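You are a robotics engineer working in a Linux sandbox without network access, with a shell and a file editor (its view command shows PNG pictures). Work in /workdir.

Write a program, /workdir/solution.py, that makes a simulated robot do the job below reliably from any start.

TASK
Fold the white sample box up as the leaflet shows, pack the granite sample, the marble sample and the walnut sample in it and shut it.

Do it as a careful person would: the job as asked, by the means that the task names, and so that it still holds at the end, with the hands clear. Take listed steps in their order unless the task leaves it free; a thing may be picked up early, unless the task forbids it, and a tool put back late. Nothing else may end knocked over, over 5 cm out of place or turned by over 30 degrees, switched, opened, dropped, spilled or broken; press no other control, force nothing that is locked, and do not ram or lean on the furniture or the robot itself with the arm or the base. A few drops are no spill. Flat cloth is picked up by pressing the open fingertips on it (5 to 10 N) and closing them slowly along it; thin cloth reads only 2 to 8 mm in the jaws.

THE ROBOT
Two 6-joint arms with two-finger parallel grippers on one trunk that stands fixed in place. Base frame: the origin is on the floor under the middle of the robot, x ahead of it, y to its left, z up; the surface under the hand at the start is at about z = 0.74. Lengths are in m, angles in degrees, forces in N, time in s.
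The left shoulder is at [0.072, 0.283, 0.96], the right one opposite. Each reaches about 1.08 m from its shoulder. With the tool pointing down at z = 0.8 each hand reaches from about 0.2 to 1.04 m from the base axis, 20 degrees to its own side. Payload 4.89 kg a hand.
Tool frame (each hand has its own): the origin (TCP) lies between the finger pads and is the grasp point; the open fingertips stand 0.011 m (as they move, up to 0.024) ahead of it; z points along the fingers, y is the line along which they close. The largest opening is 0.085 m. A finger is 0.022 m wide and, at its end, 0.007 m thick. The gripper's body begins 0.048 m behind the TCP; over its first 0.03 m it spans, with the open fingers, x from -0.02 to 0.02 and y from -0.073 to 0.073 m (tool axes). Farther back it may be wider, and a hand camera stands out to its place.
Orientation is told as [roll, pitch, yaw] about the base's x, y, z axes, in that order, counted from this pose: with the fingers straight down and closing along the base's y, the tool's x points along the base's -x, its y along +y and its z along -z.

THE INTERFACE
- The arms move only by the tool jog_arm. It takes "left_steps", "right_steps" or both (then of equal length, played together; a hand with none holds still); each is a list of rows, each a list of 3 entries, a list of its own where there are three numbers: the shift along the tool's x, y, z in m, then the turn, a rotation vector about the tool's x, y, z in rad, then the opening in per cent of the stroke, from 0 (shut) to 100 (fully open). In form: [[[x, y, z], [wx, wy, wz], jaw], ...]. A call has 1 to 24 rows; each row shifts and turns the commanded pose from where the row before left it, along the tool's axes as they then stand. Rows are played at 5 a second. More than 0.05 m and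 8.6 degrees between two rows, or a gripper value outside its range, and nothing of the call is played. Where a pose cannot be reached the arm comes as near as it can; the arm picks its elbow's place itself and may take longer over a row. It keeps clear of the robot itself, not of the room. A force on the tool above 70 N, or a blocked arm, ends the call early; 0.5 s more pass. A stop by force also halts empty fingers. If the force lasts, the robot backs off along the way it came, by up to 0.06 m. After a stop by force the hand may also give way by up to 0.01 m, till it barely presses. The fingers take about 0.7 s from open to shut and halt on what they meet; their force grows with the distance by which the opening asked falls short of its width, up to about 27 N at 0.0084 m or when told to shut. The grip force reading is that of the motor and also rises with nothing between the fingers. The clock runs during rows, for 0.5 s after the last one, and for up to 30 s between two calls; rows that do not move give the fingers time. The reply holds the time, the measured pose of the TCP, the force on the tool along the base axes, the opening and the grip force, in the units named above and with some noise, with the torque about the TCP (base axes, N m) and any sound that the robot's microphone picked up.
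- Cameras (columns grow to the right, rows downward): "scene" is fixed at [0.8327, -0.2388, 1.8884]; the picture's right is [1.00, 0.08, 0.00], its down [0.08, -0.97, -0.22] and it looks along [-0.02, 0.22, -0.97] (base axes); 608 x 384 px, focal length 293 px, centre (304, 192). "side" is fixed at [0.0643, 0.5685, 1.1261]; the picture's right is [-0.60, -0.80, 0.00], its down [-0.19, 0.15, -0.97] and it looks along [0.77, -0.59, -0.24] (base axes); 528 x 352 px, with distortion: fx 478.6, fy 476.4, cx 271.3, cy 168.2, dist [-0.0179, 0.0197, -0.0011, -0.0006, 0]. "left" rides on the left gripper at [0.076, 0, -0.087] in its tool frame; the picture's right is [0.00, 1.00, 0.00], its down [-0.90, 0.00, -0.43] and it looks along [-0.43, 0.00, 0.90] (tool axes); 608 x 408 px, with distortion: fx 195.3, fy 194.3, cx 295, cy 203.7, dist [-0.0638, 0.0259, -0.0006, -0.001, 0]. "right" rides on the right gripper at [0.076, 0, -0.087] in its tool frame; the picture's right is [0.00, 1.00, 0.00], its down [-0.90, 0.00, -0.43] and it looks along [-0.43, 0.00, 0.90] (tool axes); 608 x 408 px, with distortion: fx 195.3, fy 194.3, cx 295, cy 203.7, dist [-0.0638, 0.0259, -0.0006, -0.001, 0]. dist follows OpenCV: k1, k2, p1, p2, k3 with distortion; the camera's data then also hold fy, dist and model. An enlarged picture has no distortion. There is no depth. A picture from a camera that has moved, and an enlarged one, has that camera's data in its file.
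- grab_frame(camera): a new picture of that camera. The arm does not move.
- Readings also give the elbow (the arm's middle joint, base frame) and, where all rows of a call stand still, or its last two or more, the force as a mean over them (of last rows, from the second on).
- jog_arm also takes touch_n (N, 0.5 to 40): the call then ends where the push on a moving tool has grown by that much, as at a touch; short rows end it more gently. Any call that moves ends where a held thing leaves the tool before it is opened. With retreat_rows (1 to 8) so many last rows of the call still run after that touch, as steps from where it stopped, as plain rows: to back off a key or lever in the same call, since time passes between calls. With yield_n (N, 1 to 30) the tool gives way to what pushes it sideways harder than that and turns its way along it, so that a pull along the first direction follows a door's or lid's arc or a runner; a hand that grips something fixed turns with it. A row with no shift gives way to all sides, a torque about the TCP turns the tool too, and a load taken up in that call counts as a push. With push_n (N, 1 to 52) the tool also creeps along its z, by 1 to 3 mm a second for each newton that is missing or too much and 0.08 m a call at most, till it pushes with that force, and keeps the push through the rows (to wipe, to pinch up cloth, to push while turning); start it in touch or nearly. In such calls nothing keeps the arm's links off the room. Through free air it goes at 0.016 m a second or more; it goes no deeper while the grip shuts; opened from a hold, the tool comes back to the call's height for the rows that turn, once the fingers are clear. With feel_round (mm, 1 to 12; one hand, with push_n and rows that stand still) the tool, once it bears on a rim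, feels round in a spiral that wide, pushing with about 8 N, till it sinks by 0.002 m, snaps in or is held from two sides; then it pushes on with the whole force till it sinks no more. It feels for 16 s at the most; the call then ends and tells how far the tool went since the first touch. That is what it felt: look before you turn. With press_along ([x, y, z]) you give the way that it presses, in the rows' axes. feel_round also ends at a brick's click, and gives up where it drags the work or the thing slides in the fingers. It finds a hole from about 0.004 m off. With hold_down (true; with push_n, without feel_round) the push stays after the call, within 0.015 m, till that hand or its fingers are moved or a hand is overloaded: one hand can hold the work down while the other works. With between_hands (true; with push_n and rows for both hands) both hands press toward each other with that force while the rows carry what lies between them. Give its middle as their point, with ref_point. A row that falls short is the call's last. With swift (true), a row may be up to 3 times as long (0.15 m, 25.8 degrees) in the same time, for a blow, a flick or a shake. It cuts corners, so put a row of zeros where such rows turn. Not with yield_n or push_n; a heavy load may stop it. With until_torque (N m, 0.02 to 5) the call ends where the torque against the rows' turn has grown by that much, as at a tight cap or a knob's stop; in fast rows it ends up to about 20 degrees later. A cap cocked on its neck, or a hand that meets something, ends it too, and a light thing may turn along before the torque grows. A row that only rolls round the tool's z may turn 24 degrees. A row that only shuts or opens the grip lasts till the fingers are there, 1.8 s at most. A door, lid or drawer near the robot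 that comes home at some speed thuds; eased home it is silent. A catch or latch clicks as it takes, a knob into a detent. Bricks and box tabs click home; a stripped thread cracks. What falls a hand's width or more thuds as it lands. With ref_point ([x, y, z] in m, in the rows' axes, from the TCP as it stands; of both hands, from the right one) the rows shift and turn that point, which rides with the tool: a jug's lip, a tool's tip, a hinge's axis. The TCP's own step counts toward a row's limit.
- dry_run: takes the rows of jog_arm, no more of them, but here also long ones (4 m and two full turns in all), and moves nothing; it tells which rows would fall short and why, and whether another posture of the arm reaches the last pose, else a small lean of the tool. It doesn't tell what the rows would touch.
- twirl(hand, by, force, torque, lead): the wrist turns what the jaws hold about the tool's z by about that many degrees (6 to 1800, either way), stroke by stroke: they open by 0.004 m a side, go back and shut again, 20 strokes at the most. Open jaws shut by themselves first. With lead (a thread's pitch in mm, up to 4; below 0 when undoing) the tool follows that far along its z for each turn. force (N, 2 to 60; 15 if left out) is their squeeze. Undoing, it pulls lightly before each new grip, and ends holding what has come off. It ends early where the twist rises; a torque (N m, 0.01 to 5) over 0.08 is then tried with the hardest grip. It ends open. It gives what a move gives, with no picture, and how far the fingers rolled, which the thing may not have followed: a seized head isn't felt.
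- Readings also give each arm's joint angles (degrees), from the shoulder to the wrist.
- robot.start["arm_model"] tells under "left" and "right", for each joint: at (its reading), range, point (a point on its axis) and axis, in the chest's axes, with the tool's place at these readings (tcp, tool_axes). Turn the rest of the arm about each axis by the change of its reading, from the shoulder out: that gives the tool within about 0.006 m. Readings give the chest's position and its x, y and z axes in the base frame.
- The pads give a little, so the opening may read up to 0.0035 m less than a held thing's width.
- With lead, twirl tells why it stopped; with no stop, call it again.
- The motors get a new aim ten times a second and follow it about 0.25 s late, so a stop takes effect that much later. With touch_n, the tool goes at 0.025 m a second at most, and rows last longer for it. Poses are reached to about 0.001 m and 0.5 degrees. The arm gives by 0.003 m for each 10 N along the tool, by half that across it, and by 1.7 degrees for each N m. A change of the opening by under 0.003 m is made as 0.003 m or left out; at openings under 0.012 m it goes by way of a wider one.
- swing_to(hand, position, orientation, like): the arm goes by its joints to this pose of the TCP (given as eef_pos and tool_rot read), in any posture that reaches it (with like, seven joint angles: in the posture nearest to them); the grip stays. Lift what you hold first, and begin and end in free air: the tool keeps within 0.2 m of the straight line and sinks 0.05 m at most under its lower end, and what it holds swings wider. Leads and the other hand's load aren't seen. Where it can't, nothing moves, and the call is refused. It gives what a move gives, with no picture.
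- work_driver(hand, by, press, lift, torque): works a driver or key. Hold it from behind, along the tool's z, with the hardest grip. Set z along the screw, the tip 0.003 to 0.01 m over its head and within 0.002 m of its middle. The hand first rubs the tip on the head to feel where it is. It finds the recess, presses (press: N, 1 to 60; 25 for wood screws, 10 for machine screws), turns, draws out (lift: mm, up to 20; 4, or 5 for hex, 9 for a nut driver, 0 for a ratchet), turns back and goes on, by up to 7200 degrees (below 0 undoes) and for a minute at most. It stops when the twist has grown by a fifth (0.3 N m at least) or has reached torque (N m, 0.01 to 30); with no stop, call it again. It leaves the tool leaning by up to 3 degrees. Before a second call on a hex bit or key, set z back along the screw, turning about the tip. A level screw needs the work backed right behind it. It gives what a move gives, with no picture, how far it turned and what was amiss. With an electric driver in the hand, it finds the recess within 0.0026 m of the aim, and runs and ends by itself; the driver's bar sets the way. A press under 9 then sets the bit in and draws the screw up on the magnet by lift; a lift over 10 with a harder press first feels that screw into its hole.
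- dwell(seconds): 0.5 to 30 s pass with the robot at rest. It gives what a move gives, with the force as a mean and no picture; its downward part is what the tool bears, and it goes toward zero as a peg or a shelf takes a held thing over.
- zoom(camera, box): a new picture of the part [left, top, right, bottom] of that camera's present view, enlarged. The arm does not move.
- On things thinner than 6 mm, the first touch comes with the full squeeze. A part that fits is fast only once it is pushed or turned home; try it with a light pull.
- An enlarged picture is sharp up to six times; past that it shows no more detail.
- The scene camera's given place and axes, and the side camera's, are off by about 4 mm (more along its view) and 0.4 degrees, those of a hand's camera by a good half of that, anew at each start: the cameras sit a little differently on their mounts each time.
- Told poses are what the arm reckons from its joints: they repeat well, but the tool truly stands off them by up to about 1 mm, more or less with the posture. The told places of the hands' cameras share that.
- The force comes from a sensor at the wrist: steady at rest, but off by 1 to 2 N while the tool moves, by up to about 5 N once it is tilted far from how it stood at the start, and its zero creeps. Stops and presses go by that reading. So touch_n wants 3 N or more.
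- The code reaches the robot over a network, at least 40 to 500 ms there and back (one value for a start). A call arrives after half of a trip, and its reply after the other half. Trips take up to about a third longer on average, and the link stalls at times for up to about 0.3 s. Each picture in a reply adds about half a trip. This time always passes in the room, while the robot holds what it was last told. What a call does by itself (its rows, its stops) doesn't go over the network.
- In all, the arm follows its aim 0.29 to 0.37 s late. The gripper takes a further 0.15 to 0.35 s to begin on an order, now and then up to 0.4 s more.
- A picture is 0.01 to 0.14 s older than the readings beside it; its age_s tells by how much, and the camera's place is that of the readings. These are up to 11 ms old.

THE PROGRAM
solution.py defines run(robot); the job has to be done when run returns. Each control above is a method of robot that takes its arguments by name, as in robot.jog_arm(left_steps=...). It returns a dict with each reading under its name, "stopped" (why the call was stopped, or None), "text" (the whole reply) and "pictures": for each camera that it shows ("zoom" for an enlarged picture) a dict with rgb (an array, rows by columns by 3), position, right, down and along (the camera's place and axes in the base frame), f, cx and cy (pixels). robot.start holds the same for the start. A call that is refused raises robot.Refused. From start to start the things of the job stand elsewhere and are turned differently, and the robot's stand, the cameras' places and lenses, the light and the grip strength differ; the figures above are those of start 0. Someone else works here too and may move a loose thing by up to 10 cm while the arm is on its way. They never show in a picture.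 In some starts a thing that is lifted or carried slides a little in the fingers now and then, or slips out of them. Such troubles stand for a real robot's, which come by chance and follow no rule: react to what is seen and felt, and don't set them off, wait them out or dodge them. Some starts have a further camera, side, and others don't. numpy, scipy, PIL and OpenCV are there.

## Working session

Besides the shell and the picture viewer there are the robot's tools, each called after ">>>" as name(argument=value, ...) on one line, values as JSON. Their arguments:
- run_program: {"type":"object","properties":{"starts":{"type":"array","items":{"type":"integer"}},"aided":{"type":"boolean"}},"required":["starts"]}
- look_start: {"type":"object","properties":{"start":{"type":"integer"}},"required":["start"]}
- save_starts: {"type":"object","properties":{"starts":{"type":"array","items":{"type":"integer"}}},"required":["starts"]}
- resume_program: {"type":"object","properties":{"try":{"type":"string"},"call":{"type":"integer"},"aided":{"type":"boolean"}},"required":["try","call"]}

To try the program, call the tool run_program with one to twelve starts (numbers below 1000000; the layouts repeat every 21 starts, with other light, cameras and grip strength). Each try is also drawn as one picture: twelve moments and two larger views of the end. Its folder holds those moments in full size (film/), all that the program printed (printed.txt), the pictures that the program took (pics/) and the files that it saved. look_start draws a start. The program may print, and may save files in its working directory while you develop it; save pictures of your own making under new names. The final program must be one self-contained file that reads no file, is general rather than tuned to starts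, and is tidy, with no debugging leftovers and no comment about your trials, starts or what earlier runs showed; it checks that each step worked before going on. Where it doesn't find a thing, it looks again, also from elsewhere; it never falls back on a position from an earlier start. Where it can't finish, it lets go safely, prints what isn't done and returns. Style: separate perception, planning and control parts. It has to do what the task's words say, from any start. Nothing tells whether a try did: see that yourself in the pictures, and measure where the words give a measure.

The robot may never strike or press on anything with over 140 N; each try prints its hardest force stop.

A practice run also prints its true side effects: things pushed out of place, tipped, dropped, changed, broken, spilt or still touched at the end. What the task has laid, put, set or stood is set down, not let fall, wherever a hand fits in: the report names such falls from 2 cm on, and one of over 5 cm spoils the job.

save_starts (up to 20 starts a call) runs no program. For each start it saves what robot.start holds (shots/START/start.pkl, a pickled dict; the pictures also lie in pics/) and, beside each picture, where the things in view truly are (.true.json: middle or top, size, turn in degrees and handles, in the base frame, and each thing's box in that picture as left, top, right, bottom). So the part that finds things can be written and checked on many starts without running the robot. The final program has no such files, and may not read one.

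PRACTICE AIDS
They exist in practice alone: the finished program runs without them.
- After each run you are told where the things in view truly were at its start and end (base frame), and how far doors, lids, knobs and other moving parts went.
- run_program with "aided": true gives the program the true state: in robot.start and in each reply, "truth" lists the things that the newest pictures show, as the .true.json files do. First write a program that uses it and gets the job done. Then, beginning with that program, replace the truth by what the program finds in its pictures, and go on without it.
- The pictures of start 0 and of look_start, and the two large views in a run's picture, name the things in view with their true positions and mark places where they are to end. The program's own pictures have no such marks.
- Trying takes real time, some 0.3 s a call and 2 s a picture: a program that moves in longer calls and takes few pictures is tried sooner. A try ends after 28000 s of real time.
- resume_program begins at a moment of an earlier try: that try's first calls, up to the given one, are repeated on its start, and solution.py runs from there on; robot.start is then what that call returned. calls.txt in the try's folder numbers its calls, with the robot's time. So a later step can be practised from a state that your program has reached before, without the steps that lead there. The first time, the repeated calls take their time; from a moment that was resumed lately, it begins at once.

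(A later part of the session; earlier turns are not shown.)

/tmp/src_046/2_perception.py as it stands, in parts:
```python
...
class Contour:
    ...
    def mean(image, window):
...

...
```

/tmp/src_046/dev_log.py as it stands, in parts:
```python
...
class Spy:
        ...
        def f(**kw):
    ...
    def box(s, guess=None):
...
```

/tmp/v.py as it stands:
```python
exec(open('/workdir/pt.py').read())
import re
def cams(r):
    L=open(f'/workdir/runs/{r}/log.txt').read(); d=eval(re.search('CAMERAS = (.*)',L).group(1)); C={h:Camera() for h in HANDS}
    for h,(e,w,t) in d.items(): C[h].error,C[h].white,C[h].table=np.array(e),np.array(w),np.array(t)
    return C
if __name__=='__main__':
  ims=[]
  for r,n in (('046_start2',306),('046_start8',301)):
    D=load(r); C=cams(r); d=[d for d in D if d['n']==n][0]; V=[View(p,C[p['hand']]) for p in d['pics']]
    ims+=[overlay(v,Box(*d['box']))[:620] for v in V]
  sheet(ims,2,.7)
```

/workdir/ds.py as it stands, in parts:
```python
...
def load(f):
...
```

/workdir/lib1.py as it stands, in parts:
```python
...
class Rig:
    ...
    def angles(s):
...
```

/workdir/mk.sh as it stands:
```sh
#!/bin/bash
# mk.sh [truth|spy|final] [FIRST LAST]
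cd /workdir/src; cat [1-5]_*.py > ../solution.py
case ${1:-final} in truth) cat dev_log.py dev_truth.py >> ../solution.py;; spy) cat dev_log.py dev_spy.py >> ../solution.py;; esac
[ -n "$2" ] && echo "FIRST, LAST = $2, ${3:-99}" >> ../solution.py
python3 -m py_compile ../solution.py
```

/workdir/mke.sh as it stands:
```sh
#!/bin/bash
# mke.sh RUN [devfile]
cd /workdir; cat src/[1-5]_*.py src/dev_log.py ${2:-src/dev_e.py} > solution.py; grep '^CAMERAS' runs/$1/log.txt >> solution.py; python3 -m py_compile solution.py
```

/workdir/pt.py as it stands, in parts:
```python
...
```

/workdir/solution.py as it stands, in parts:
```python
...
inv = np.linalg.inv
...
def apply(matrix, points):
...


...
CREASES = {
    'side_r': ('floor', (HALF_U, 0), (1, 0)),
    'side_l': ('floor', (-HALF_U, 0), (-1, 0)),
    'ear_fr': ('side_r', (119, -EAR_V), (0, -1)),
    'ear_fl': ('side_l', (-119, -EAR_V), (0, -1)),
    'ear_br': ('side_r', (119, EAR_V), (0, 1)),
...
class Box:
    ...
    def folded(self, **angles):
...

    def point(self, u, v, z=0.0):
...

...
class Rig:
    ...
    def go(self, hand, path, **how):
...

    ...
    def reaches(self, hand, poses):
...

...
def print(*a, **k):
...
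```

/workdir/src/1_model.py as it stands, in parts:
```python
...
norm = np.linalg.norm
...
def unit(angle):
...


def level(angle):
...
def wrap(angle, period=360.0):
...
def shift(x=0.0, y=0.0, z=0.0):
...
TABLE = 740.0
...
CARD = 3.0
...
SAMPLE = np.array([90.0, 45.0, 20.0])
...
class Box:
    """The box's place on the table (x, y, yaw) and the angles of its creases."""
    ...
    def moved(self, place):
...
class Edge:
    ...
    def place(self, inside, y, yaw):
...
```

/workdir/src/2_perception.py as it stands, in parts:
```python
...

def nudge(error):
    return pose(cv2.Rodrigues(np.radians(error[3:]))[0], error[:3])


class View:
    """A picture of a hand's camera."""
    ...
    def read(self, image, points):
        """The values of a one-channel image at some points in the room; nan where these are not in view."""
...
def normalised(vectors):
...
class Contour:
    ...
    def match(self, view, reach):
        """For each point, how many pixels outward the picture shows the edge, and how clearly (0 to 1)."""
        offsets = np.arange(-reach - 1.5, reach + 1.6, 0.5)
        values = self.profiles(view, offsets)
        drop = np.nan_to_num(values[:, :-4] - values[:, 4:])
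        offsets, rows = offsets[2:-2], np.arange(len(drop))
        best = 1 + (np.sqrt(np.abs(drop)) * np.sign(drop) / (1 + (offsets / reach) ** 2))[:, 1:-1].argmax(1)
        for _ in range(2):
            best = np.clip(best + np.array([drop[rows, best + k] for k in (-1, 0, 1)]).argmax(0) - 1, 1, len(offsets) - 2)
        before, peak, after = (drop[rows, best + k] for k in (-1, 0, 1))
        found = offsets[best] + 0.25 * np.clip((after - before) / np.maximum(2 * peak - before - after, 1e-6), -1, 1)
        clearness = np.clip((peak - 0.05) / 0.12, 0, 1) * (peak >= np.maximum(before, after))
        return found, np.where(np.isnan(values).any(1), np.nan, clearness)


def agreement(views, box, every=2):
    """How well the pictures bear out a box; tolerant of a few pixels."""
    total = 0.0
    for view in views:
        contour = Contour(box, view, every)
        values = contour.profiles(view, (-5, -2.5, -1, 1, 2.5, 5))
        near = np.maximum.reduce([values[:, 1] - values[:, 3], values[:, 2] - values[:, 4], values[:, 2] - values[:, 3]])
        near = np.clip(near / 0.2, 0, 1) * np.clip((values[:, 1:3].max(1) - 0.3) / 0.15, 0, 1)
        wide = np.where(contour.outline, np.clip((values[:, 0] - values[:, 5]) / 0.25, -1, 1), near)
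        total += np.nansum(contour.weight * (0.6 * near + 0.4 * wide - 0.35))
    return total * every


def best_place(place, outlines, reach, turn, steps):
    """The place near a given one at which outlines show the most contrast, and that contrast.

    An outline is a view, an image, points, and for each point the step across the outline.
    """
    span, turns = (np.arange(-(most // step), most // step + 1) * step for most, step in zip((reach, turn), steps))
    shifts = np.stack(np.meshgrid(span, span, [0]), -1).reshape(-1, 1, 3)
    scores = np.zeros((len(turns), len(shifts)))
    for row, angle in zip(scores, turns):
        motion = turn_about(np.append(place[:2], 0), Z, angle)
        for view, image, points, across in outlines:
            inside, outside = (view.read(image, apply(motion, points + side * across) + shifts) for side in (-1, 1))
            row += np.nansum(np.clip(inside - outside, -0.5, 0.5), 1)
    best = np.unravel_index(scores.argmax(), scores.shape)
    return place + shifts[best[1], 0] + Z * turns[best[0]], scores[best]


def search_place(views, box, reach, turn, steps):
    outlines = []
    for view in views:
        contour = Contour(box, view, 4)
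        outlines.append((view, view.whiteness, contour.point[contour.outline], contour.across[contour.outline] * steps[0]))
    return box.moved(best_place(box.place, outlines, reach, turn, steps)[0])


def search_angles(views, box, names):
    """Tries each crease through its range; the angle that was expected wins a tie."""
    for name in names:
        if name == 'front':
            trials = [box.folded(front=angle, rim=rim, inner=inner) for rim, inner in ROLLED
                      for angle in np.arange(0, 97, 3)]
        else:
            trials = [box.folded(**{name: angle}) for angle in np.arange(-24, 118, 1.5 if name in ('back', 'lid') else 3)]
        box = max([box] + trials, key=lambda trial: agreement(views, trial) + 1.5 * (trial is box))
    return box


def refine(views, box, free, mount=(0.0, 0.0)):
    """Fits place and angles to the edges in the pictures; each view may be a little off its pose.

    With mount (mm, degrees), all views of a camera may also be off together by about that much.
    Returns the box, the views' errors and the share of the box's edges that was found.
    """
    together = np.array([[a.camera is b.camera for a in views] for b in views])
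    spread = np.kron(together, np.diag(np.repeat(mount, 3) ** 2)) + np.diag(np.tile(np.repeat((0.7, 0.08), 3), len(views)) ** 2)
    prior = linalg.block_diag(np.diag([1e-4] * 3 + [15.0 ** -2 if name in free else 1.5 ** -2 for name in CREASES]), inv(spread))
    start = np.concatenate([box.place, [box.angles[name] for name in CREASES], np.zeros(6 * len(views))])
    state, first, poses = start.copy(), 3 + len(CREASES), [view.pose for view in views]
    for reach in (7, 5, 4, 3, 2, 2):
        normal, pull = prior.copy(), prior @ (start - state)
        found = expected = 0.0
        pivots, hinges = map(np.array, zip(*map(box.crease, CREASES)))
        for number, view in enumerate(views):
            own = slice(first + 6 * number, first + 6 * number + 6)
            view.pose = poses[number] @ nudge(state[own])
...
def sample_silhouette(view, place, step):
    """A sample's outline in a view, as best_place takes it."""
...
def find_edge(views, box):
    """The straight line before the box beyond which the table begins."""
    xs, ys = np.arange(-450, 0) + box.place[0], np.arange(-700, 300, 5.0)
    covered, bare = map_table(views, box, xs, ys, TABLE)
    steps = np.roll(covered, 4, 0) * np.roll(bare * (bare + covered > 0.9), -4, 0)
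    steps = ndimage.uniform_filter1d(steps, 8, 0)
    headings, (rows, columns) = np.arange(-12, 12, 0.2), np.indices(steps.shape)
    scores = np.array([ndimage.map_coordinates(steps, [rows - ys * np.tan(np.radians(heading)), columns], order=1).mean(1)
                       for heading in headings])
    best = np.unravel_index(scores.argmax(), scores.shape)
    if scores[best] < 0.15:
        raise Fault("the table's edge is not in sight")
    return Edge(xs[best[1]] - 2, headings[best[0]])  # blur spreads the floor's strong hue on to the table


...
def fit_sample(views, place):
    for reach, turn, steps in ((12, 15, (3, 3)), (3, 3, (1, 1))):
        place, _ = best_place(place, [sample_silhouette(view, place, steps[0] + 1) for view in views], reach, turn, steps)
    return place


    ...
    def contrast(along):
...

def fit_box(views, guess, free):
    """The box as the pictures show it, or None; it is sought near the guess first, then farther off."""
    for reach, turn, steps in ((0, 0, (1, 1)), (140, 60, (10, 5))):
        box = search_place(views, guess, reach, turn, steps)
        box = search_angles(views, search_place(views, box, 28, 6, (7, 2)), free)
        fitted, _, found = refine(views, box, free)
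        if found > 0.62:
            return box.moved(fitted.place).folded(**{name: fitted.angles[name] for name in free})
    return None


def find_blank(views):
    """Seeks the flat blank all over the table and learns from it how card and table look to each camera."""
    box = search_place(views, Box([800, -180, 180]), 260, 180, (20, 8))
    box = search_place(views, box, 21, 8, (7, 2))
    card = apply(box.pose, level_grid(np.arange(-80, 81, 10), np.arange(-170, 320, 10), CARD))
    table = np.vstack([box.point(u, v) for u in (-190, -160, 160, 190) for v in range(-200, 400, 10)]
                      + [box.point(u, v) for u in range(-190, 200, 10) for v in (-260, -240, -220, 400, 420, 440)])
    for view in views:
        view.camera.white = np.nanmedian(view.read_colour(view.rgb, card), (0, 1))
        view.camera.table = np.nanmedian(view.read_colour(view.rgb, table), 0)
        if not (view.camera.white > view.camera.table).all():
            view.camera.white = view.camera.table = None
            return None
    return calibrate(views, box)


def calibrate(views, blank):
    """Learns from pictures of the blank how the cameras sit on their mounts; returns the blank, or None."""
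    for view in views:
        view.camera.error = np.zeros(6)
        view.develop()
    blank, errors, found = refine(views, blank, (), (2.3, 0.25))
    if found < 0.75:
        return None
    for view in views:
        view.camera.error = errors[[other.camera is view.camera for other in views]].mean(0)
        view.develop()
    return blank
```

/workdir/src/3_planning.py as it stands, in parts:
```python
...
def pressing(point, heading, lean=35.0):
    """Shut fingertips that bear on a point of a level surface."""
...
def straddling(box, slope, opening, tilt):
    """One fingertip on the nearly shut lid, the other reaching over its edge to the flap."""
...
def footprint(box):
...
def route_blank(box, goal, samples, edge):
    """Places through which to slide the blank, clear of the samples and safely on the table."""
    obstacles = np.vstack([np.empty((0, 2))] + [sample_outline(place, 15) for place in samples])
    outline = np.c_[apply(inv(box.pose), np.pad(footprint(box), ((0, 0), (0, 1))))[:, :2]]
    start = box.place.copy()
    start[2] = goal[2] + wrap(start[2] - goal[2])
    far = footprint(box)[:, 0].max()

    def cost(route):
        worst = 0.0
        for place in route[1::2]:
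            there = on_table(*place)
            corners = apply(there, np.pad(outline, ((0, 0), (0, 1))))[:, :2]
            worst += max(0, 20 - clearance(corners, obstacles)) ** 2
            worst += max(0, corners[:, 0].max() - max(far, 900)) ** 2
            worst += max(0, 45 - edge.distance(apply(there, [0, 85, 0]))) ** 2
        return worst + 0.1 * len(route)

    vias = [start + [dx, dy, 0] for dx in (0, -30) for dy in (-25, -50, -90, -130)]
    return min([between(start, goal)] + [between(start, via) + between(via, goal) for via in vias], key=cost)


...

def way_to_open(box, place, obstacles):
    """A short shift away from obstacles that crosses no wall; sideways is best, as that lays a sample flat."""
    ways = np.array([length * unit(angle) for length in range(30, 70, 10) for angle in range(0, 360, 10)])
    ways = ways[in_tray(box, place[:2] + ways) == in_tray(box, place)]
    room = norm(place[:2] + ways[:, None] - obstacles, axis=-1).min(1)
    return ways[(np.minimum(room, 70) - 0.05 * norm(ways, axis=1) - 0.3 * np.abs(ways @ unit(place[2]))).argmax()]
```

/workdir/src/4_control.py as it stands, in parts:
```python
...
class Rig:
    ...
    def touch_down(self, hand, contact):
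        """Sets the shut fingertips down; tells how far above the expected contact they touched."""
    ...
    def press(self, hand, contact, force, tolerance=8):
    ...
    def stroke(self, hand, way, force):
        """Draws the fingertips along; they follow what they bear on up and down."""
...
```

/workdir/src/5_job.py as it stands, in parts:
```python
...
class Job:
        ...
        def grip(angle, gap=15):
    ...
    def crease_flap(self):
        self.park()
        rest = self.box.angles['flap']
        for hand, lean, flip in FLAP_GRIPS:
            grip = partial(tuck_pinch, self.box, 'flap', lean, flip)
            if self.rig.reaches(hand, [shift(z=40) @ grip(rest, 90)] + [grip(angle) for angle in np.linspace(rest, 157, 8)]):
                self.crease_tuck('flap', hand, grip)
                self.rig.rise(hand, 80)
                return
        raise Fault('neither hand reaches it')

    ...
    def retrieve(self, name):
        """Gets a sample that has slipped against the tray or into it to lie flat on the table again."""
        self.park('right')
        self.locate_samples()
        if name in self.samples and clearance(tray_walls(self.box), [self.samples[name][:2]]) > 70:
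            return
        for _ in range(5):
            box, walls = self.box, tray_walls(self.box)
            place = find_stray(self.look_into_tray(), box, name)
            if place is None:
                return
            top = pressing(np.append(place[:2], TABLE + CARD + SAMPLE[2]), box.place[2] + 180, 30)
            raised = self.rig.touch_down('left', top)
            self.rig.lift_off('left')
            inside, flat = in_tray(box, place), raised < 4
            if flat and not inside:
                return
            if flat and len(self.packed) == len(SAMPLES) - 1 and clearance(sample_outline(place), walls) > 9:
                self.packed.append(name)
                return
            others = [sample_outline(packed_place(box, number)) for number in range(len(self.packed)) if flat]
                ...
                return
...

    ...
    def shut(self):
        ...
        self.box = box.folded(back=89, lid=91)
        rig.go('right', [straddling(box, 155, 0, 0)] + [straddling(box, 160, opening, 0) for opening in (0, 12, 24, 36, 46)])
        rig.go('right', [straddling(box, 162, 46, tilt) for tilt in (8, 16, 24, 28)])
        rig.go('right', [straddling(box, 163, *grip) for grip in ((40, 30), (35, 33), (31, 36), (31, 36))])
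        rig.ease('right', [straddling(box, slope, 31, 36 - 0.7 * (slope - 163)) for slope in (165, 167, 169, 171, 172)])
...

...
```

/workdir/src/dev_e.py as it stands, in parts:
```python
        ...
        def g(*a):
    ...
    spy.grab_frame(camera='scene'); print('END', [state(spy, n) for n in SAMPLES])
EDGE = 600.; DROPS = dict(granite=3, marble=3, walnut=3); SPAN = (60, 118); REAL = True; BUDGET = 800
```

```bash
cd /workdir && grep -n -B1 -A1 "drag_stray" runs/050_start9/trace.txt | awk '{print}' | cut -c1-110 | sed -n '1,60p' | grep -v "take_tray" | head -44; grep -E "^(40[0-9]|39[0-9]) " runs/050_start9/calls.txt | cut -c1-250 | head -5
```

```text
67:92 896.8 ['drag_stray:1537'] l* p=[744.3 -94.9 839.1] F=[ 0.3 -1.   0.7] w=0.0/25 r  p=[ 736.8 -266.6  790.
68:93 899.3 ['drag_stray:1537'] l* p=[744.7 -94.5 811.6] F=[ 0.  -0.9  1.1] w=0.0/25 r  p=[ 736.6 -266.6  790.
69:94 901.6 ['drag_stray:1538'] l* p=[ 737.7 -133.5  806.7] F=[-0.2 -0.9  0.2] w=0.0/25 r  p=[ 736.5 -266.4  7
70:95 902.7 ['drag_stray:1539'] l* p=[ 737.6 -133.7  826.9] F=[ 0.2 -1.2  0.1] w=0.0/24 r  p=[ 736.6 -266.5  7
71:96 904.0 ['drag_stray:1539'] l* p=[ 737.7 -133.7  927.3] F=[ 0.1 -1.5 -0.3] w=0.0/24 r  p=[ 736.7 -266.4  7
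72:97 905.7 ['drag_stray:1540'] l  p=[ 737.7 -133.8  927.3] F=[ 0.2 -1.5 -0.1] w=0.0/24 r* p=[ 736.6 -266.4  7
73:98 907.0 ['drag_stray:1541'] l  p=[ 737.7 -133.8  927.3] F=[ 0.4 -1.6  0.2] w=0.0/24 r* p=[ 736.4 -266.6  8
74-99 911.7 ['look:1103'] l* p=[ 678.4  -70.4 1006.3] F=[-0.7 -1.5 -0.5] w=85.1/0 r* p=[ 712.8 -214.   987.7] 
--
120:156 1037.4 ['drag_stray:1537'] l* p=[750.7 -27.8 840.8] F=[-0.1 -1.1  0.3] w=0.0/32 r  p=[ 732.9 -271.8  7
121:157 1040.0 ['drag_stray:1537'] l* p=[750.9 -27.5 809.3] F=[-0.2 -0.9  1. ] w=0.0/32 r  p=[ 732.8 -271.8  7
122:158 1041.9 ['drag_stray:1538'] l* p=[756.4   0.9 795.9] F=[-0.3 -0.8  1.3] w=0.0/32 r  p=[ 732.9 -271.8  7
123:159 1043.0 ['drag_stray:1539'] l* p=[755.9   1.  816. ] F=[-0.1 -1.2  0. ] w=0.0/32 r  p=[ 732.9 -271.8  7
124:160 1044.4 ['drag_stray:1539'] l* p=[756.3   2.2 916.4] F=[-0.2 -1.   0.3] w=0.0/32 r  p=[ 732.9 -271.7  7
125:161 1045.9 ['drag_stray:1540'] l  p=[756.2   2.  916.1] F=[-0.3 -1.   0.5] w=0.0/32 r* p=[ 732.9 -271.8  7
126:162 1047.2 ['drag_stray:1541'] l  p=[756.2   2.  916.1] F=[-0.3 -1.2  0.2] w=0.0/32 r* p=[ 733.  -271.8  8
127-163 1051.9 ['look:1103'] l* p=[ 677.8  -74.3 1006.8] F=[-1.  -0.4 -0.3] w=85.1/0 r* p=[ 712.4 -220.   987.
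--
139:178 1091.8 ['drag_stray:1537'] l* p=[750.9 -29.  839.7] F=[ 0.  -1.1  1. ] w=0.0/34 r  p=[ 732.  -272.6  7
140:179 1094.5 ['drag_stray:1537'] l* p=[751.7 -28.3 809.8] F=[ 0.4 -0.1  1.3] w=0.0/34 r  p=[ 731.8 -272.5  7
141:180 1096.4 ['drag_stray:1538'] l* p=[757.1   0.2 797.2] F=[-0.3 -1.6  0.6] w=0.0/34 r  p=[ 731.9 -272.4  7
142:181 1097.5 ['drag_stray:1539'] l* p=[757.2   0.4 817.3] F=[ 0.4 -1.2  0. ] w=0.0/34 r  p=[ 731.9 -272.5  7
143:182 1098.8 ['drag_stray:1539'] l* p=[757.    0.7 917.8] F=[-0.3 -1.3 -0.1] w=0.0/34 r  p=[ 731.8 -272.4  7
144:183 1100.3 ['drag_stray:1540'] l  p=[757.1   0.5 917.6] F=[-0.2 -1.4  0. ] w=0.0/34 r* p=[ 731.9 -272.4  7
145:184 1101.6 ['drag_stray:1541'] l  p=[757.    0.4 917.6] F=[-0.1 -1.2 -0.3] w=0.0/33 r* p=[ 731.4 -272.6  8
146-185 1106.3 ['look:1103'] l* p=[ 676.4  -75.9 1006.2] F=[-0.8 -0.8 -1.2] w=84.9/0 r* p=[ 710.3 -220.6  988.
--
158:200 1146.1 ['drag_stray:1537'] l* p=[749.1 -29.3 839.8] F=[-0.2 -1.1  0.3] w=0.0/33 r  p=[ 731.2 -273.4  7
159:201 1148.6 ['drag_stray:1537'] l* p=[749.  -28.9 810.3] F=[ 0.4 -1.4  1.2] w=0.0/34 r  p=[ 731.2 -273.2  7
160:202 1150.5 ['drag_stray:1538'] l* p=[754.6   0.9 800.9] F=[-0.1 -1.2  0.6] w=0.0/34 r  p=[ 731.2 -273.3  7
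161:203 1151.6 ['drag_stray:1539'] l* p=[755.    0.6 821.4] F=[ 0.1 -0.6  0.2] w=0.0/34 r  p=[ 731.2 -273.3  7
162:204 1152.9 ['drag_stray:1539'] l* p=[754.8   0.6 921.6] F=[-0.1 -1.6 -0.5] w=0.0/34 r  p=[ 731.2 -273.2  7
163:205 1154.6 ['drag_stray:1540'] l  p=[754.9   0.5 921.5] F=[-0.4 -1.5 -0.6] w=0.0/34 r* p=[ 731.2 -273.3  7
164:206 1155.9 ['drag_stray:1541'] l  p=[755.    0.4 921.3] F=[-0.3 -1.1 -0.1] w=0.0/34 r* p=[ 730.9 -273.2  8
165-207 1160.6 ['look:1103'] l* p=[ 677.2  -77.5 1006.2] F=[-0.4 -0.7 -1.2] w=85.1/0 r* p=[ 711.2 -221.2  988.
--
177:222 1201.3 ['drag_stray:1537'] l* p=[750.6 -28.3 839.2] F=[ 0.1 -1.1  0.8] w=0.0/34 r  p=[ 731.3 -274.1  7
178:223 1203.8 ['drag_stray:1537'] l* p=[750.8 -27.9 809.4] F=[-0.1  0.   1.7] w=0.0/35 r  p=[ 731.2 -274.1  7
179:224 1205.8 ['drag_stray:1538'] l* p=[761.5   0.5 797.9] F=[-0.6 -1.3  0.6] w=0.0/35 r  p=[ 731.2 -274.1  7
180:225 1206.8 ['drag_stray:1539'] l* p=[761.1   1.  818. ] F=[-0.2 -1.3  0. ] w=0.0/35 r  p=[ 731.2 -274.1  7
181:226 1208.4 ['drag_stray:1539'] l* p=[761.    0.7 917.7] F=[-0.3 -0.7 -0.5] w=0.0/35 r  p=[ 731.3 -274.   7
182:227 1210.1 ['drag_stray:1540'] l  p=[761.1   0.7 918.2] F=[ 0.2 -1.   0. ] w=0.0/35 r* p=[ 731.2 -274.   7
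183:228 1211.4 ['drag_stray:1541'] l  p=[761.1   0.6 918.2] F=[-0.4 -1.   0. ] w=0.0/34 r* p=[ 730.4 -274.1  8
184-229 1216.1 ['look:1103'] l* p=[ 675.7  -78.  1006. ] F=[-0.9 -0.9 -0.5] w=85.1/0 r* p=[ 711.2 -222.5  988.
390 1018.0 s jog_arm
391 1019.1 s jog_arm
392 1020.4 s jog_arm
393 1025.1 s jog_arm
394 1028.3 s jog_arm
```

```bash
cd /workdir && python3 - <<'E'
p='src/3_planning.py'; s=open(p).read()
s=s.replace('''def way_to_open(''','''def touching(box, place):
    """The lower corner of the left fingertips on the middle of a sample that lies in the tray."""
    heading = box.place[2] + 180
    return pressing(np.append(place[:2], TABLE + CARD + SAMPLE[2]) + 9 * level(heading), heading, 30)


def way_to_open(''')
open(p,'w').write(s)
p='src/5_job.py'; s=open(p).read()
s=s.replace("top = pressing(np.append(place[:2], TABLE + CARD + SAMPLE[2]), box.place[2] + 180, 30)","top = touching(box, place)")
s=s.replace('''        rig.touch_down('left', top)
        rig.stroke('left', way, 7)''','''        rig.press('left', shift(*-5 * normalised(way)) @ top, 8, np.inf)
        rig.stroke('left', way, 8)''')
open(p,'w').write(s)
p='src/dev_e.py'; s=open(p).read()
s=s.replace("granite=3, marble=3, walnut=3","granite=2, marble=2, walnut=3").replace("BUDGET = 800","BUDGET = 600").replace("SPAN = (60, 118)","SPAN = (70, 112)")
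open(p,'w').write(s)
E
grep -m1 edge runs/046_start7/log.txt; ./mke.sh 046_start7
```

```text
  edge 600.7 -0.2
```

>>> resume_program(try="046_start7", call=270, aided=true)

```text
start 7: the program ran to its end; ended at 1716 s after 442 calls; force stops 0; side effects: none; picture: runs/051_start7/film.png
truly, at the start (base frame, m): white sample box middle [0.767, -0.224, 0.741], turned 147.0 degrees; granite sample middle [0.731, 0.086, 0.75], turned -41.0 degrees; white sample box inside top [0.766, -0.226, 0.743], turned 147.0 degrees; marble sample middle [1.0, 0.019, 0.75], turned 55.0 degrees; walnut sample middle [0.878, 0.024, 0.75], turned 115.0 degrees; white sample box lid middle [0.637, -0.428, 0.741], turned to 0.0 degrees (shut 90.0, open 0.0); white sample box right lid wing middle [0.543, -0.371, 0.741], turned to 0.0 degrees (shut 90.0, open 0.0); white sample box back wall middle [0.7, -0.328, 0.741], turned to -0.0 degrees (shut 90.0, open 0.0); white sample box lid flap middle [0.575, -0.523, 0.741], turned to 0.0 degrees (shut 90.0, open 0.0); white sample box right back ear middle [0.601, -0.264, 0.741], turned to 0.0 degrees (shut 90.0, open 0.0); white sample box left lid wing middle [0.727, -0.489, 0.741], turned to 0.0 degrees (shut 90.0, open 0.0); white sample box left back ear middle [0.8, -0.391, 0.741], turned to 0.0 degrees (shut 90.0, open 0.0); white sample box right side middle [0.667, -0.161, 0.741], turned to 0.0 degrees (shut 90.0, open 0.0); white sample box right front ear middle [0.735, -0.055, 0.741], turned to 0.0 degrees (shut 90.0, open 0.0); white sample box left side middle [0.866, -0.288, 0.741], turned to 0.0 degrees (shut 90.0, open 0.0); white sample box inner wall middle [0.86, -0.079, 0.741],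 turned to 0.0 degrees (shut 90.0, open 0.0)
truly, at the end (base frame, m): white sample box middle [0.75, -0.173, 0.741], turned 82.0 degrees; granite sample middle [0.775, -0.201, 0.753], turned -97.0 degrees; white sample box inside top [0.748, -0.173, 0.743], turned 82.0 degrees; marble sample middle [0.786, -0.134, 0.753], turned 83.0 degrees; walnut sample middle [0.701, -0.157, 0.753], turned -8.0 degrees; white sample box left back ear middle [0.642, -0.231, 0.763], turned to 89.5 degrees (shut 90.0, open 0.0); white sample box back wall middle [0.649, -0.159, 0.763], turned to 89.7 degrees (shut 90.0, open 0.0); white sample box lid middle [0.744, -0.173, 0.783], turned to 91.2 degrees (shut 90.0, open 0.0); white sample box right back ear middle [0.663, -0.088, 0.763], turned to 91.1 degrees (shut 90.0, open 0.0); white sample box left lid wing middle [0.734, -0.265, 0.766], turned to 87.4 degrees (shut 90.0, open 0.0); white sample box left side middle [0.736, -0.269, 0.763], turned to 89.3 degrees (shut 90.0, open 0.0); white sample box right lid wing middle [0.76, -0.081, 0.766], turned to 87.4 degrees (shut 90.0, open 0.0); white sample box right side middle [0.763, -0.077, 0.763], turned to 89.1 degrees (shut 90.0, open 0.0); white sample box wall top middle [0.847, -0.187, 0.785], turned to 79.6 degrees (shut 90.0, open 0.0); white sample box lid flap middle [0.84, -0.186, 0.764], turned to 89.0 degrees (shut 90.0, open 0.0); white sample box inner wall middle [0.843, -0.187, 0.765], turned to 99.3 degrees (shut 90.0, open 0.0)
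truly, parts that move: white sample box lid turns from 90 (shut) to 0 (open) degrees: 0 at the start, -3.8 to 91.2 on the way, 91.2 at the end; white sample box right lid wing turns from 90 (shut) to 0 (open) degrees: 0 at the start, 0 to 142.1 on the way, 87.4 at the end; white sample box back wall turns from 90 (shut) to 0 (open) degrees: -0 at the start, -1.8 to 90.6 on the way, 89.7 at the end; white sample box lid flap turns from 90 (shut) to 0 (open) degrees: 0 at the start, 0 to 145.7 on the way, 89 at the end; white sample box right back ear turns from 90 (shut) to 0 (open) degrees: 0 at the start, -10 to 145.5 on the way, 91.1 at the end; white sample box left lid wing turns from 90 (shut) to 0 (open) degrees: 0 at the start, -0.8 to 144 on the way, 87.4 at the end; white sample box left back ear turns from 90 (shut) to 0 (open) degrees: 0 at the start, -23.9 to 144.9 on the way, 89.5 at the end; white sample box right side turns from 90 (shut) to 0 (open) degrees: 0 at the start, -1 to 139.2 on the way, 89.1 at the end
```

```bash
cd /workdir; cut -c1-150 runs/051_start7/log.txt | head -100
```

```text
== pack the granite sample 4
DROP granite [104.  11.]
Trying to pack the granite sample: dropped.
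    stray 42 gra uvz [158.  39.  10.] yaw -89 tilt 180 top 20 box [ 751. -170.   82.] seen (array([152.,  38.]), -84) []
      raised -4
DROP granite [100.  18.]
Trying to pack the granite sample: dropped.
    stray 80 gra uvz [126.  15.  22.] yaw -22 tilt 90 top 45 box [ 751. -170.   82.] seen (array([128.,  14.]), -90) []
      raised 22
      raised 21
      drag_stray [array([ 7., 39.])] None
    stray 103 gra uvz [158.  13.  10.] yaw 89 tilt 0 top 20 box [ 750. -171.   82.] seen (array([152.,  12.]), -90) []
      raised -4
== pack the marble sample 122
   DRY left hand would fall short: row 1, 2, 3 (row 1: joint 3 at its end (1 is at the shoulder); short by 0.022 m and 1.0 degrees; no clear posture r
      raised 0
DROP marble [ 96. -50.]
Trying to pack the marble sample: dropped.
    stray 159 mar uvz [155. -55.  10.] yaw 89 tilt 180 top 20 box [ 750. -171.   82.] seen (array([152., -52.]), -90) ['gra uvz [-24. -30.  13.] yaw -
      raised -4
      raised -1
DROP marble [ 79. -16.]
Trying to pack the marble sample: dropped.
    stray 205 mar uvz [ 31. -13.  13.] yaw 85 tilt 0 top 23 box [ 751. -171.   82.] seen (array([ 32., -12.]), 84) ['gra uvz [-24. -29.  13.] yaw -89'
      raised -1
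      raised -1
      drag_stray [array([-23.,  19.])] None
    stray 230 mar uvz [45.  7. 13.] yaw 85 tilt 0 top 23 box [ 750. -172.   82.] seen (array([46.,  8.]), 84) ['gra uvz [-24. -29.  13.] yaw -90']
      raised 0
      lift_out [np.int64(0), np.float64(67.0)] True
== pack the walnut sample 257
DROP walnut [81. -0.]
Trying to pack the walnut sample: dropped.
    stray 291 wal uvz [75. -1. 48.] yaw 40 tilt 19 top 73 box [ 750. -172.   82.] seen (array([78., -0.]), 42) ['gra uvz [-24. -29.  13.] yaw -90', 'm
      raised 36
      raised 37
      drag_stray [array([-30., -52.])] None
    stray 314 wal uvz [36. 19. 32.] yaw 47 tilt 24 top 60 box [ 750. -173.   82.] seen (array([34., 20.]), 42) ['gra uvz [-24. -29.  13.] yaw -89', 'm
      raised 20
      lift_out [np.float64(20.0), np.float64(70.0)] True
DROP walnut [111. -20.]
Trying to pack the walnut sample: dropped.
    stray 355 wal uvz [133. -55.  10.] yaw 89 tilt 0 top 20 box [ 750. -173.   82.] seen (array([132., -52.]), -90) ['gra uvz [-24. -29.  13.] yaw -89
      raised -4
      raised 0
DROP walnut [111.   1.]
Trying to pack the walnut sample: dropped.
    stray 395 wal uvz [122. -22.  10.] yaw -89 tilt 0 top 20 box [ 750. -173.   82.] seen (array([120., -20.]), -90) ['gra uvz [-24. -29.  13.] yaw -8
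      raised -4
      raised 0
== shut the box 421
END ['gra uvz [-24. -29.  13.] yaw -89 tilt 0 top 23 box [ 750. -173.   82.]', 'mar uvz [ 44. -30.  13.] yaw -89 tilt 0 top 23 box [ 750. -173.   82.]
```

```bash
cd /workdir && cp -r src /tmp/src_051 && ./mk.sh final && wc solution.py && awk 'length>120{print FILENAME":"FNR": "length}' src/[1-5]_*.py; python3 -m pyflakes solution.py 2>&1 | head; python3 - <<'E'
import re,ast
s=open('/workdir/solution.py').read(); t=ast.parse(s)
names=[n.name for n in ast.walk(t) if isinstance(n,(ast.FunctionDef,ast.ClassDef))]+[x.id for n in t.body if isinstance(n,ast.Assign) for tt in n.targets for x in ast.walk(tt) if isinstance(x,ast.Name)]
print([n for n in names if len(re.findall(r'\b'+n+r'\b',s))<2])
E
grep -h "box .* q" runs/046_start*/log.txt | grep -o "q0\.[0-9]*" | sort | uniq -c | head -14; cat t_fit.py
```

```text
 1643  9201 76988 solution.py
src/2_perception.py:160: 122
src/2_perception.py:173: 121
src/2_perception.py:201: 123
src/2_perception.py:212: 122
src/2_perception.py:224: 128
src/2_perception.py:225: 129
src/2_perception.py:298: 122
src/2_perception.py:335: 122
src/5_job.py:325: 125
src/5_job.py:485: 125
python3.13: No module named pyflakes
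[]
      1 q0.67
      1 q0.71
      2 q0.74
      3 q0.75
      4 q0.76
      8 q0.77
     12 q0.78
     14 q0.79
     10 q0.80
      9 q0.81
     13 q0.82
      8 q0.83
     14 q0.84
     10 q0.85
exec(open('/workdir/pt.py').read())
_refine=refine; Q=[0]
def refine(*a):
    r=_refine(*a); Q[0]=r[2]; return r
def test(r,show=()):
    D=load(r); C={h:Camera() for h in HANDS}; ims=[]
    views=lambda d:[View(p,C[p['hand']]) for p in d['pics']]
    t=time.time(); V=views(D[0]); b=find_blank(V); q0=Q[0]; e0=b.place-D[0]['box'][0]
    V+=views(D[1]); b=calibrate(V,b); e=find_edge(V,b); S=find_samples(V,b,e)
    print(r,f'blank {q0:.2f} {Q[0]:.2f}',wrap(e0),wrap(b.place-D[0]['box'][0]),'edge',round(e.x,1),round(e.heading,1),'table',100*C['left'].table/C['left'].white,100*C['right'].table/C['right'].white,{k[:3]:wrap(p-D[0]['samples'][k],180) for k,p in S.items()},round(time.time()-t))
    for k,d in enumerate(D):
        if d['kind']!='box' or k<2: continue
        V=views(d); T=Box(*d['box']); t=time.time(); b=fit_box(V,Box(*d['guess']),d['free'])
        if b is None: print('  ',k,'NONE',round(Q[0],2)); continue
        bad={n:f'{b.angles[n]:.0f}/{T.angles[n]:.0f}' for n in CREASES if abs(b.angles[n]-T.angles[n])>(3 if n in d['free'] else 7)}
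        print('  ',k,f'{Q[0]:.2f}',wrap(b.place-T.place),d['free'][:1],bad,f'{time.time()-t:.1f}s')
        if k in show: ims+=[overlay(v,b)[:620] for v in V]
    if ims: sheet(ims,2,.8)
if __name__=='__main__':
    for r in sys.argv[1:]:
        r,*k=r.split(','); test(r,list(map(int,k)))
```

```bash
cd /workdir && cat > /tmp/q.py <<'E'
exec(open('/tmp/v.py').read().split("if __name")[0])
from multiprocessing import Pool
def job(r):
    D=[d for d in load(r) if d['kind']=='box' and d.get('fit')]; C=cams(r); rng=np.random.default_rng(1); out=[]
    for d in D[1::3]+D[-2:]:
        V=[View(p,C[p['hand']]) for p in d['pics']]; T=Box(*d['box']); g=Box(*d['guess'])
        for k in range(2):
            off=np.append(unit(rng.uniform(0,360))*rng.uniform(40,110),rng.uniform(-25,25))
            b=search_angles(V,search_place(V,g.moved(T.place+off),28,6,(7,2)),d['free']); f,_,q=refine(V,b,d['free'])
            e=wrap(f.place-T.place); out.append((round(q,2),round(norm(e[:2])),round(abs(e[2])),r,d['n']))
    return out
if __name__=='__main__':
    with Pool(4) as P: R=sum(P.map(job,['046_start%d'%n for n in (2,4,5,6,7,8,9,13)]),[])
    W=sorted([x for x in R if x[1]>5 or x[2]>3],reverse=True); print(len(W),len(R)); print(*W[:8],sep='\n')
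E
nproc; time OMP_NUM_THREADS=1 python3 /tmp/q.py
```

```text
2
105 116
(np.float64(0.72), 14, 0, '046_start13', 362)
(np.float64(0.71), 8, 0, '046_start7', 66)
(np.float64(0.65), 16, 0, '046_start7', 341)
(np.float64(0.63), 12, 1, '046_start7', 341)
(np.float64(0.56), 31, 0, '046_start6', 88)
(np.float64(0.56), 8, 2, '046_start4', 211)
(np.float64(0.54), 30, 1, '046_start8', 91)
(np.float64(0.51), 6, 1, '046_start9', 207)
real	0m50.656s
user	1m37.160s
sys	0m0.959s
```

```bash
cd /workdir && python3 - <<'E'
p='src/2_perception.py'; s=open(p).read()
a=s.index('def fit_box'); b=s.index('def find_blank')
s=s[:a]+'''def fit_box(views, guess, free):
    """The box as the pictures show it, or None; it is sought near the guess first, then farther off."""
    best, most = None, 0.57
    for reach, turn, steps in ((0, 0, (1, 1)), (140, 60, (10, 5))):
        box = search_place(views, guess, reach, turn, steps)
        box = search_angles(views, search_place(views, box, 28, 6, (7, 2)), free)
        fitted, _, found = refine(views, box, free)
        if found > most:
            best, most = box.moved(fitted.place).folded(**{name: fitted.angles[name] for name in free}), found
        if found > 0.77:
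            break
    return best


'''+s[b:]
def rep(a,b):
    global s
    assert a in s, a
    s=s.replace(a,b)
rep('''        best = 1 + (np.sqrt(np.abs(drop)) * np.sign(drop) / (1 + (offsets / reach) ** 2))[:, 1:-1].argmax(1)
        for _ in range(2):
            best = np.clip(best + np.array([drop[rows, best + k] for k in (-1, 0, 1)]).argmax(0) - 1, 1, len(offsets) - 2)
''','''        best = 1 + (np.sqrt(np.abs(drop)) * np.sign(drop) / (1 + (offsets / reach) ** 2))[:, 1:-1].argmax(1)
        for _ in range(2):
            uphill = np.array([drop[rows, best + k] for k in (-1, 0, 1)]).argmax(0) - 1
            best = np.clip(best + uphill, 1, len(offsets) - 2)
''')
rep('''        near = np.maximum.reduce([values[:, 1] - values[:, 3], values[:, 2] - values[:, 4], values[:, 2] - values[:, 3]])
''','''        near = (values[:, [1, 2, 2]] - values[:, [3, 4, 3]]).max(1)
''')
rep('''        outlines.append((view, view.whiteness, contour.point[contour.outline], contour.across[contour.outline] * steps[0]))
''','''        points, across = contour.point[contour.outline], contour.across[contour.outline]
        outlines.append((view, view.whiteness, points, across * steps[0]))
''')
rep('''            trials = [box.folded(**{name: angle}) for angle in np.arange(-24, 118, 1.5 if name in ('back', 'lid') else 3)]
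''','''            step = 1.5 if name in ('back', 'lid') else 3
            trials = [box.folded(**{name: angle}) for angle in np.arange(-24, 118, step)]
''')
rep('''    spread = np.kron(together, np.diag(np.repeat(mount, 3) ** 2)) + np.diag(np.tile(np.repeat((0.7, 0.08), 3), len(views)) ** 2)
    prior = linalg.block_diag(np.diag([1e-4] * 3 + [15.0 ** -2 if name in free else 1.5 ** -2 for name in CREASES]), inv(spread))
''','''    alone = np.tile(np.repeat((0.7, 0.08), 3), len(views))
    spread = np.kron(together, np.diag(np.repeat(mount, 3) ** 2)) + np.diag(alone ** 2)
    leeway = np.array([100.0] * 3 + [15.0 if name in free else 1.5 for name in CREASES])
    prior = linalg.block_diag(np.diag(leeway ** -2), inv(spread))
''')
rep('''    scores = np.array([ndimage.map_coordinates(steps, [rows - ys * np.tan(np.radians(heading)), columns], order=1).mean(1)
                       for heading in headings])
''','''    scores = np.array([ndimage.map_coordinates(steps, [rows - ys * slope, columns], order=1).mean(1)
                       for slope in np.tan(np.radians(headings))])
''')
rep('''        place, _ = best_place(place, [sample_silhouette(view, place, steps[0] + 1) for view in views], reach, turn, steps)
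''','''        outlines = [sample_silhouette(view, place, steps[0] + 1) for view in views]
        place = best_place(place, outlines, reach, turn, steps)
''')
rep("return box.moved(best_place(box.place, outlines, reach, turn, steps)[0])","return box.moved(best_place(box.place, outlines, reach, turn, steps))")
rep("    return place + shifts[best[1], 0] + Z * turns[best[0]], scores[best]","    return place + shifts[best[1], 0] + Z * turns[best[0]]")
rep("show the most contrast, and that contrast.","show the most contrast.")
rep("def nudge(error):\n","def mount_error(error):\n"); s=s.replace("nudge(","mount_error(")
rep("    return blank\n" if s.endswith("\n") and "    return blank\n" in s else "    return blank","    return blank\n")
open(p,'w').write(s.rstrip('\n')+'\n\n\n')
p='src/5_job.py'; s=open(p).read()
rep('''            if self.rig.reaches(hand, [shift(z=40) @ grip(rest, 90)] + [grip(angle) for angle in np.linspace(rest, 157, 8)]):
''','''            path = [shift(z=40) @ grip(rest, 90)] + [grip(angle) for angle in np.linspace(rest, 157, 8)]
            if self.rig.reaches(hand, path):
''')
rep('''        rig.go('right', [straddling(box, 155, 0, 0)] + [straddling(box, 160, opening, 0) for opening in (0, 12, 24, 36, 46)])
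''','''        rig.go('right', [straddling(box, 155, 0, 0)]
               + [straddling(box, 160, opening, 0) for opening in (0, 12, 24, 36, 46)])
''')
open(p,'w').write(s)
p='src/3_planning.py'; s=open(p).read()
rep("    outline = np.c_[apply(inv(box.pose), np.pad(footprint(box), ((0, 0), (0, 1))))[:, :2]]\n","    outline = apply(inv(box.pose), np.pad(footprint(box), ((0, 0), (0, 1))))\n")
rep("corners = apply(there, np.pad(outline, ((0, 0), (0, 1))))[:, :2]","corners = apply(there, outline)[:, :2]")
open(p,'w').write(s)
E
./mk.sh final; awk 'length>120{print FILENAME":"FNR": "length}' src/[1-5]_*.py; grep -n -B3 -A1 "^# =====" solution.py | grep -v "=====" | head -50; OMP_NUM_THREADS=1 python3 t_fit.py 046_start2 046_start8 | cut -c1-200; python3 fake.py all 11 15 16 17 18 2>&1 | tail -30
```

```text
27-    """An arm fell short of a pose."""
28-
29-
31-# Geometry and what is known about the things
33-
--
203-        return turn_about(np.array([self.x, 0, TABLE]), level(self.heading + 90), -angle)
204-
205-
207-# Perception
209-
--
639-    return blank
640-
641-
643-# Planning
645-
--
930-    return ways[(np.minimum(room, 70) - 0.05 * norm(ways, axis=1) - 0.3 * np.abs(ways @ unit(place[2]))).argmax()]
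931-
932-
934-# Control
936-
--
1087-        self.note(self.robot.dwell(seconds=seconds))
1088-
1089-
1091-# The job
1093-
046_start2 blank 0.98 0.99 [-0.7  0.7 -0. ] [0.1 0.5 0. ] edge 601.1 -0.2 table [46.9 52.8 49.7] [46.6 52.2 49. ] {'gra': array([-0.9,  1. ,  0. ]), 'wal': array([-0.9,  0. ,  0. ]), 'mar': array([0.1
   2 0.95 [0.3 0.2 0.1] () {} 0.1s
   3 0.99 [-0.1  0.2 -0. ] ('side_r',) {} 0.4s
   4 0.95 [-0.   1.1 -0.2] ('side_r',) {'ear_fr': '-5/-1', 'ear_br': '-4/-1'} 1.0s
   5 0.94 [-0.   1.2 -0.1] ('ear_fr',) {} 0.2s
   6 0.90 [-0.2  0.2  0.1] ('ear_fl',) {} 0.2s
   7 0.82 [0.1 0.2 0. ] () {} 0.1s
   8 0.79 [-0.7  0.3 -0.2] ('ear_br',) {} 0.2s
   9 0.77 [ 0.2  0.1 -0.1] ('ear_bl',) {} 0.3s
   10 0.84 [-0.7  0.7  0.1] ('back',) {} 0.7s
   11 0.78 [-0.6  0.9  0.1] ('back',) {} 1.2s
   12 0.74 [-0.6  0.6 -0. ] ('back',) {} 3.2s
   13 0.78 [-0.4  0.9  0.1] ('back',) {} 1.0s
   14 0.79 [0.4 0.4 0.1] ('back',) {} 1.0s
   25 0.67 [ 2.1 -0.6  0.1] ('back',) {'back': '27/30', 'wing_r': '63/84'} 3.1s
   26 0.86 [-0.1  0.8 -0.1] ('back',) {'wing_r': '63/87'} 0.6s
046_start8 blank 0.97 0.98 [-0.4  1.1  0.1] [-0.7  1.4  0.1] edge 599.3 -0.0 table [48.3 53.9 50.4] [48.8 53.7 50. ] {'gra': array([-1.7,  0. , -1. ]), 'mar': array([-1.7,  1. ,  0. ]), 'wal': array([
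   2 0.95 [-0.3 -0.5 -0. ] () {} 0.1s
   3 0.99 [-0.6  1.2  0. ] ('side_r',) {} 0.4s
   4 0.94 [-0.8  1.9  0.1] ('side_r',) {'ear_br': '-9/-6'} 0.9s
   5 0.93 [-0.8  1.7  0.1] ('ear_fr',) {} 0.2s
   6 0.91 [-1.1  1.2  0. ] ('ear_fl',) {} 0.2s
   7 0.80 [-0.2  1.2  0. ] () {} 0.1s
   8 0.77 [-0.7  1.3  0.1] ('ear_br',) {} 0.2s
   9 0.75 [-0.8  1.4  0. ] ('ear_bl',) {} 1.0s
   10 0.82 [-1.1  1.9  0.2] ('back',) {} 0.6s
   11 0.76 [0.1 2.2 0.3] ('back',) {} 2.9s
   12 0.76 [-0.3  0.7  0.1] ('back',) {} 3.1s
   13 0.77 [-0.6  1.7  0.1] ('back',) {} 3.1s
   14 0.74 [-0.2  1.6  0.2] ('back',) {} 3.0s
   25 0.74 [0.1 1.3 0.3] ('back',) {'wing_l': '74/86'} 3.2s
   26 0.85 [-0.4  1.6  0.1] ('back',) {'wing_r': '65/88', 'wing_l': '76/88'} 0.7s
start 11
  route 19 clear 12 16
  flap left (35, -1)
The samples are packed and the box is shut.
  t 833 calls 222 pics 43
start 15
  route 24 clear 39 44
  flap left (35, -1)
  slide walnut [1014.  125.  212.] [-96.  30.   0.]
The samples are packed and the box is shut.
  t 860 calls 229 pics 44
start 16
  route 21 clear 104 106
  flap left (35, -1)
The samples are packed and the box is shut.
  t 837 calls 222 pics 43
start 17
  route 14 clear 38 42
  flap left (35, -1)
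The samples are packed and the box is shut.
  t 834 calls 222 pics 43
start 18
  route 27 clear 88 92
  flap left (35, -1)
The samples are packed and the box is shut.
  t 837 calls 223 pics 43
```

```bash
cd /workdir && ./mk.sh spy && rm -rf /tmp/src_052 && cp -r src /tmp/src_052 && cat rep.sh; df -h /workdir | tail -1
```

```text
#!/bin/bash
cd /workdir; date +%T; D=$(./last.sh); grep -v "times; it\|NOTE.*taken" $D/log.txt | cut -c1-${W:-170} | tail -${N:-60}; tail -1 $D/calls.txt | cut -c1-100; ls $D/pics/*zoom.png >/dev/null 2>&1 && python3 mont.py 3 0.7 "$D/pics/*zoom.png"; true
/dev/vda        252G  2.9G   79G   4% /
```

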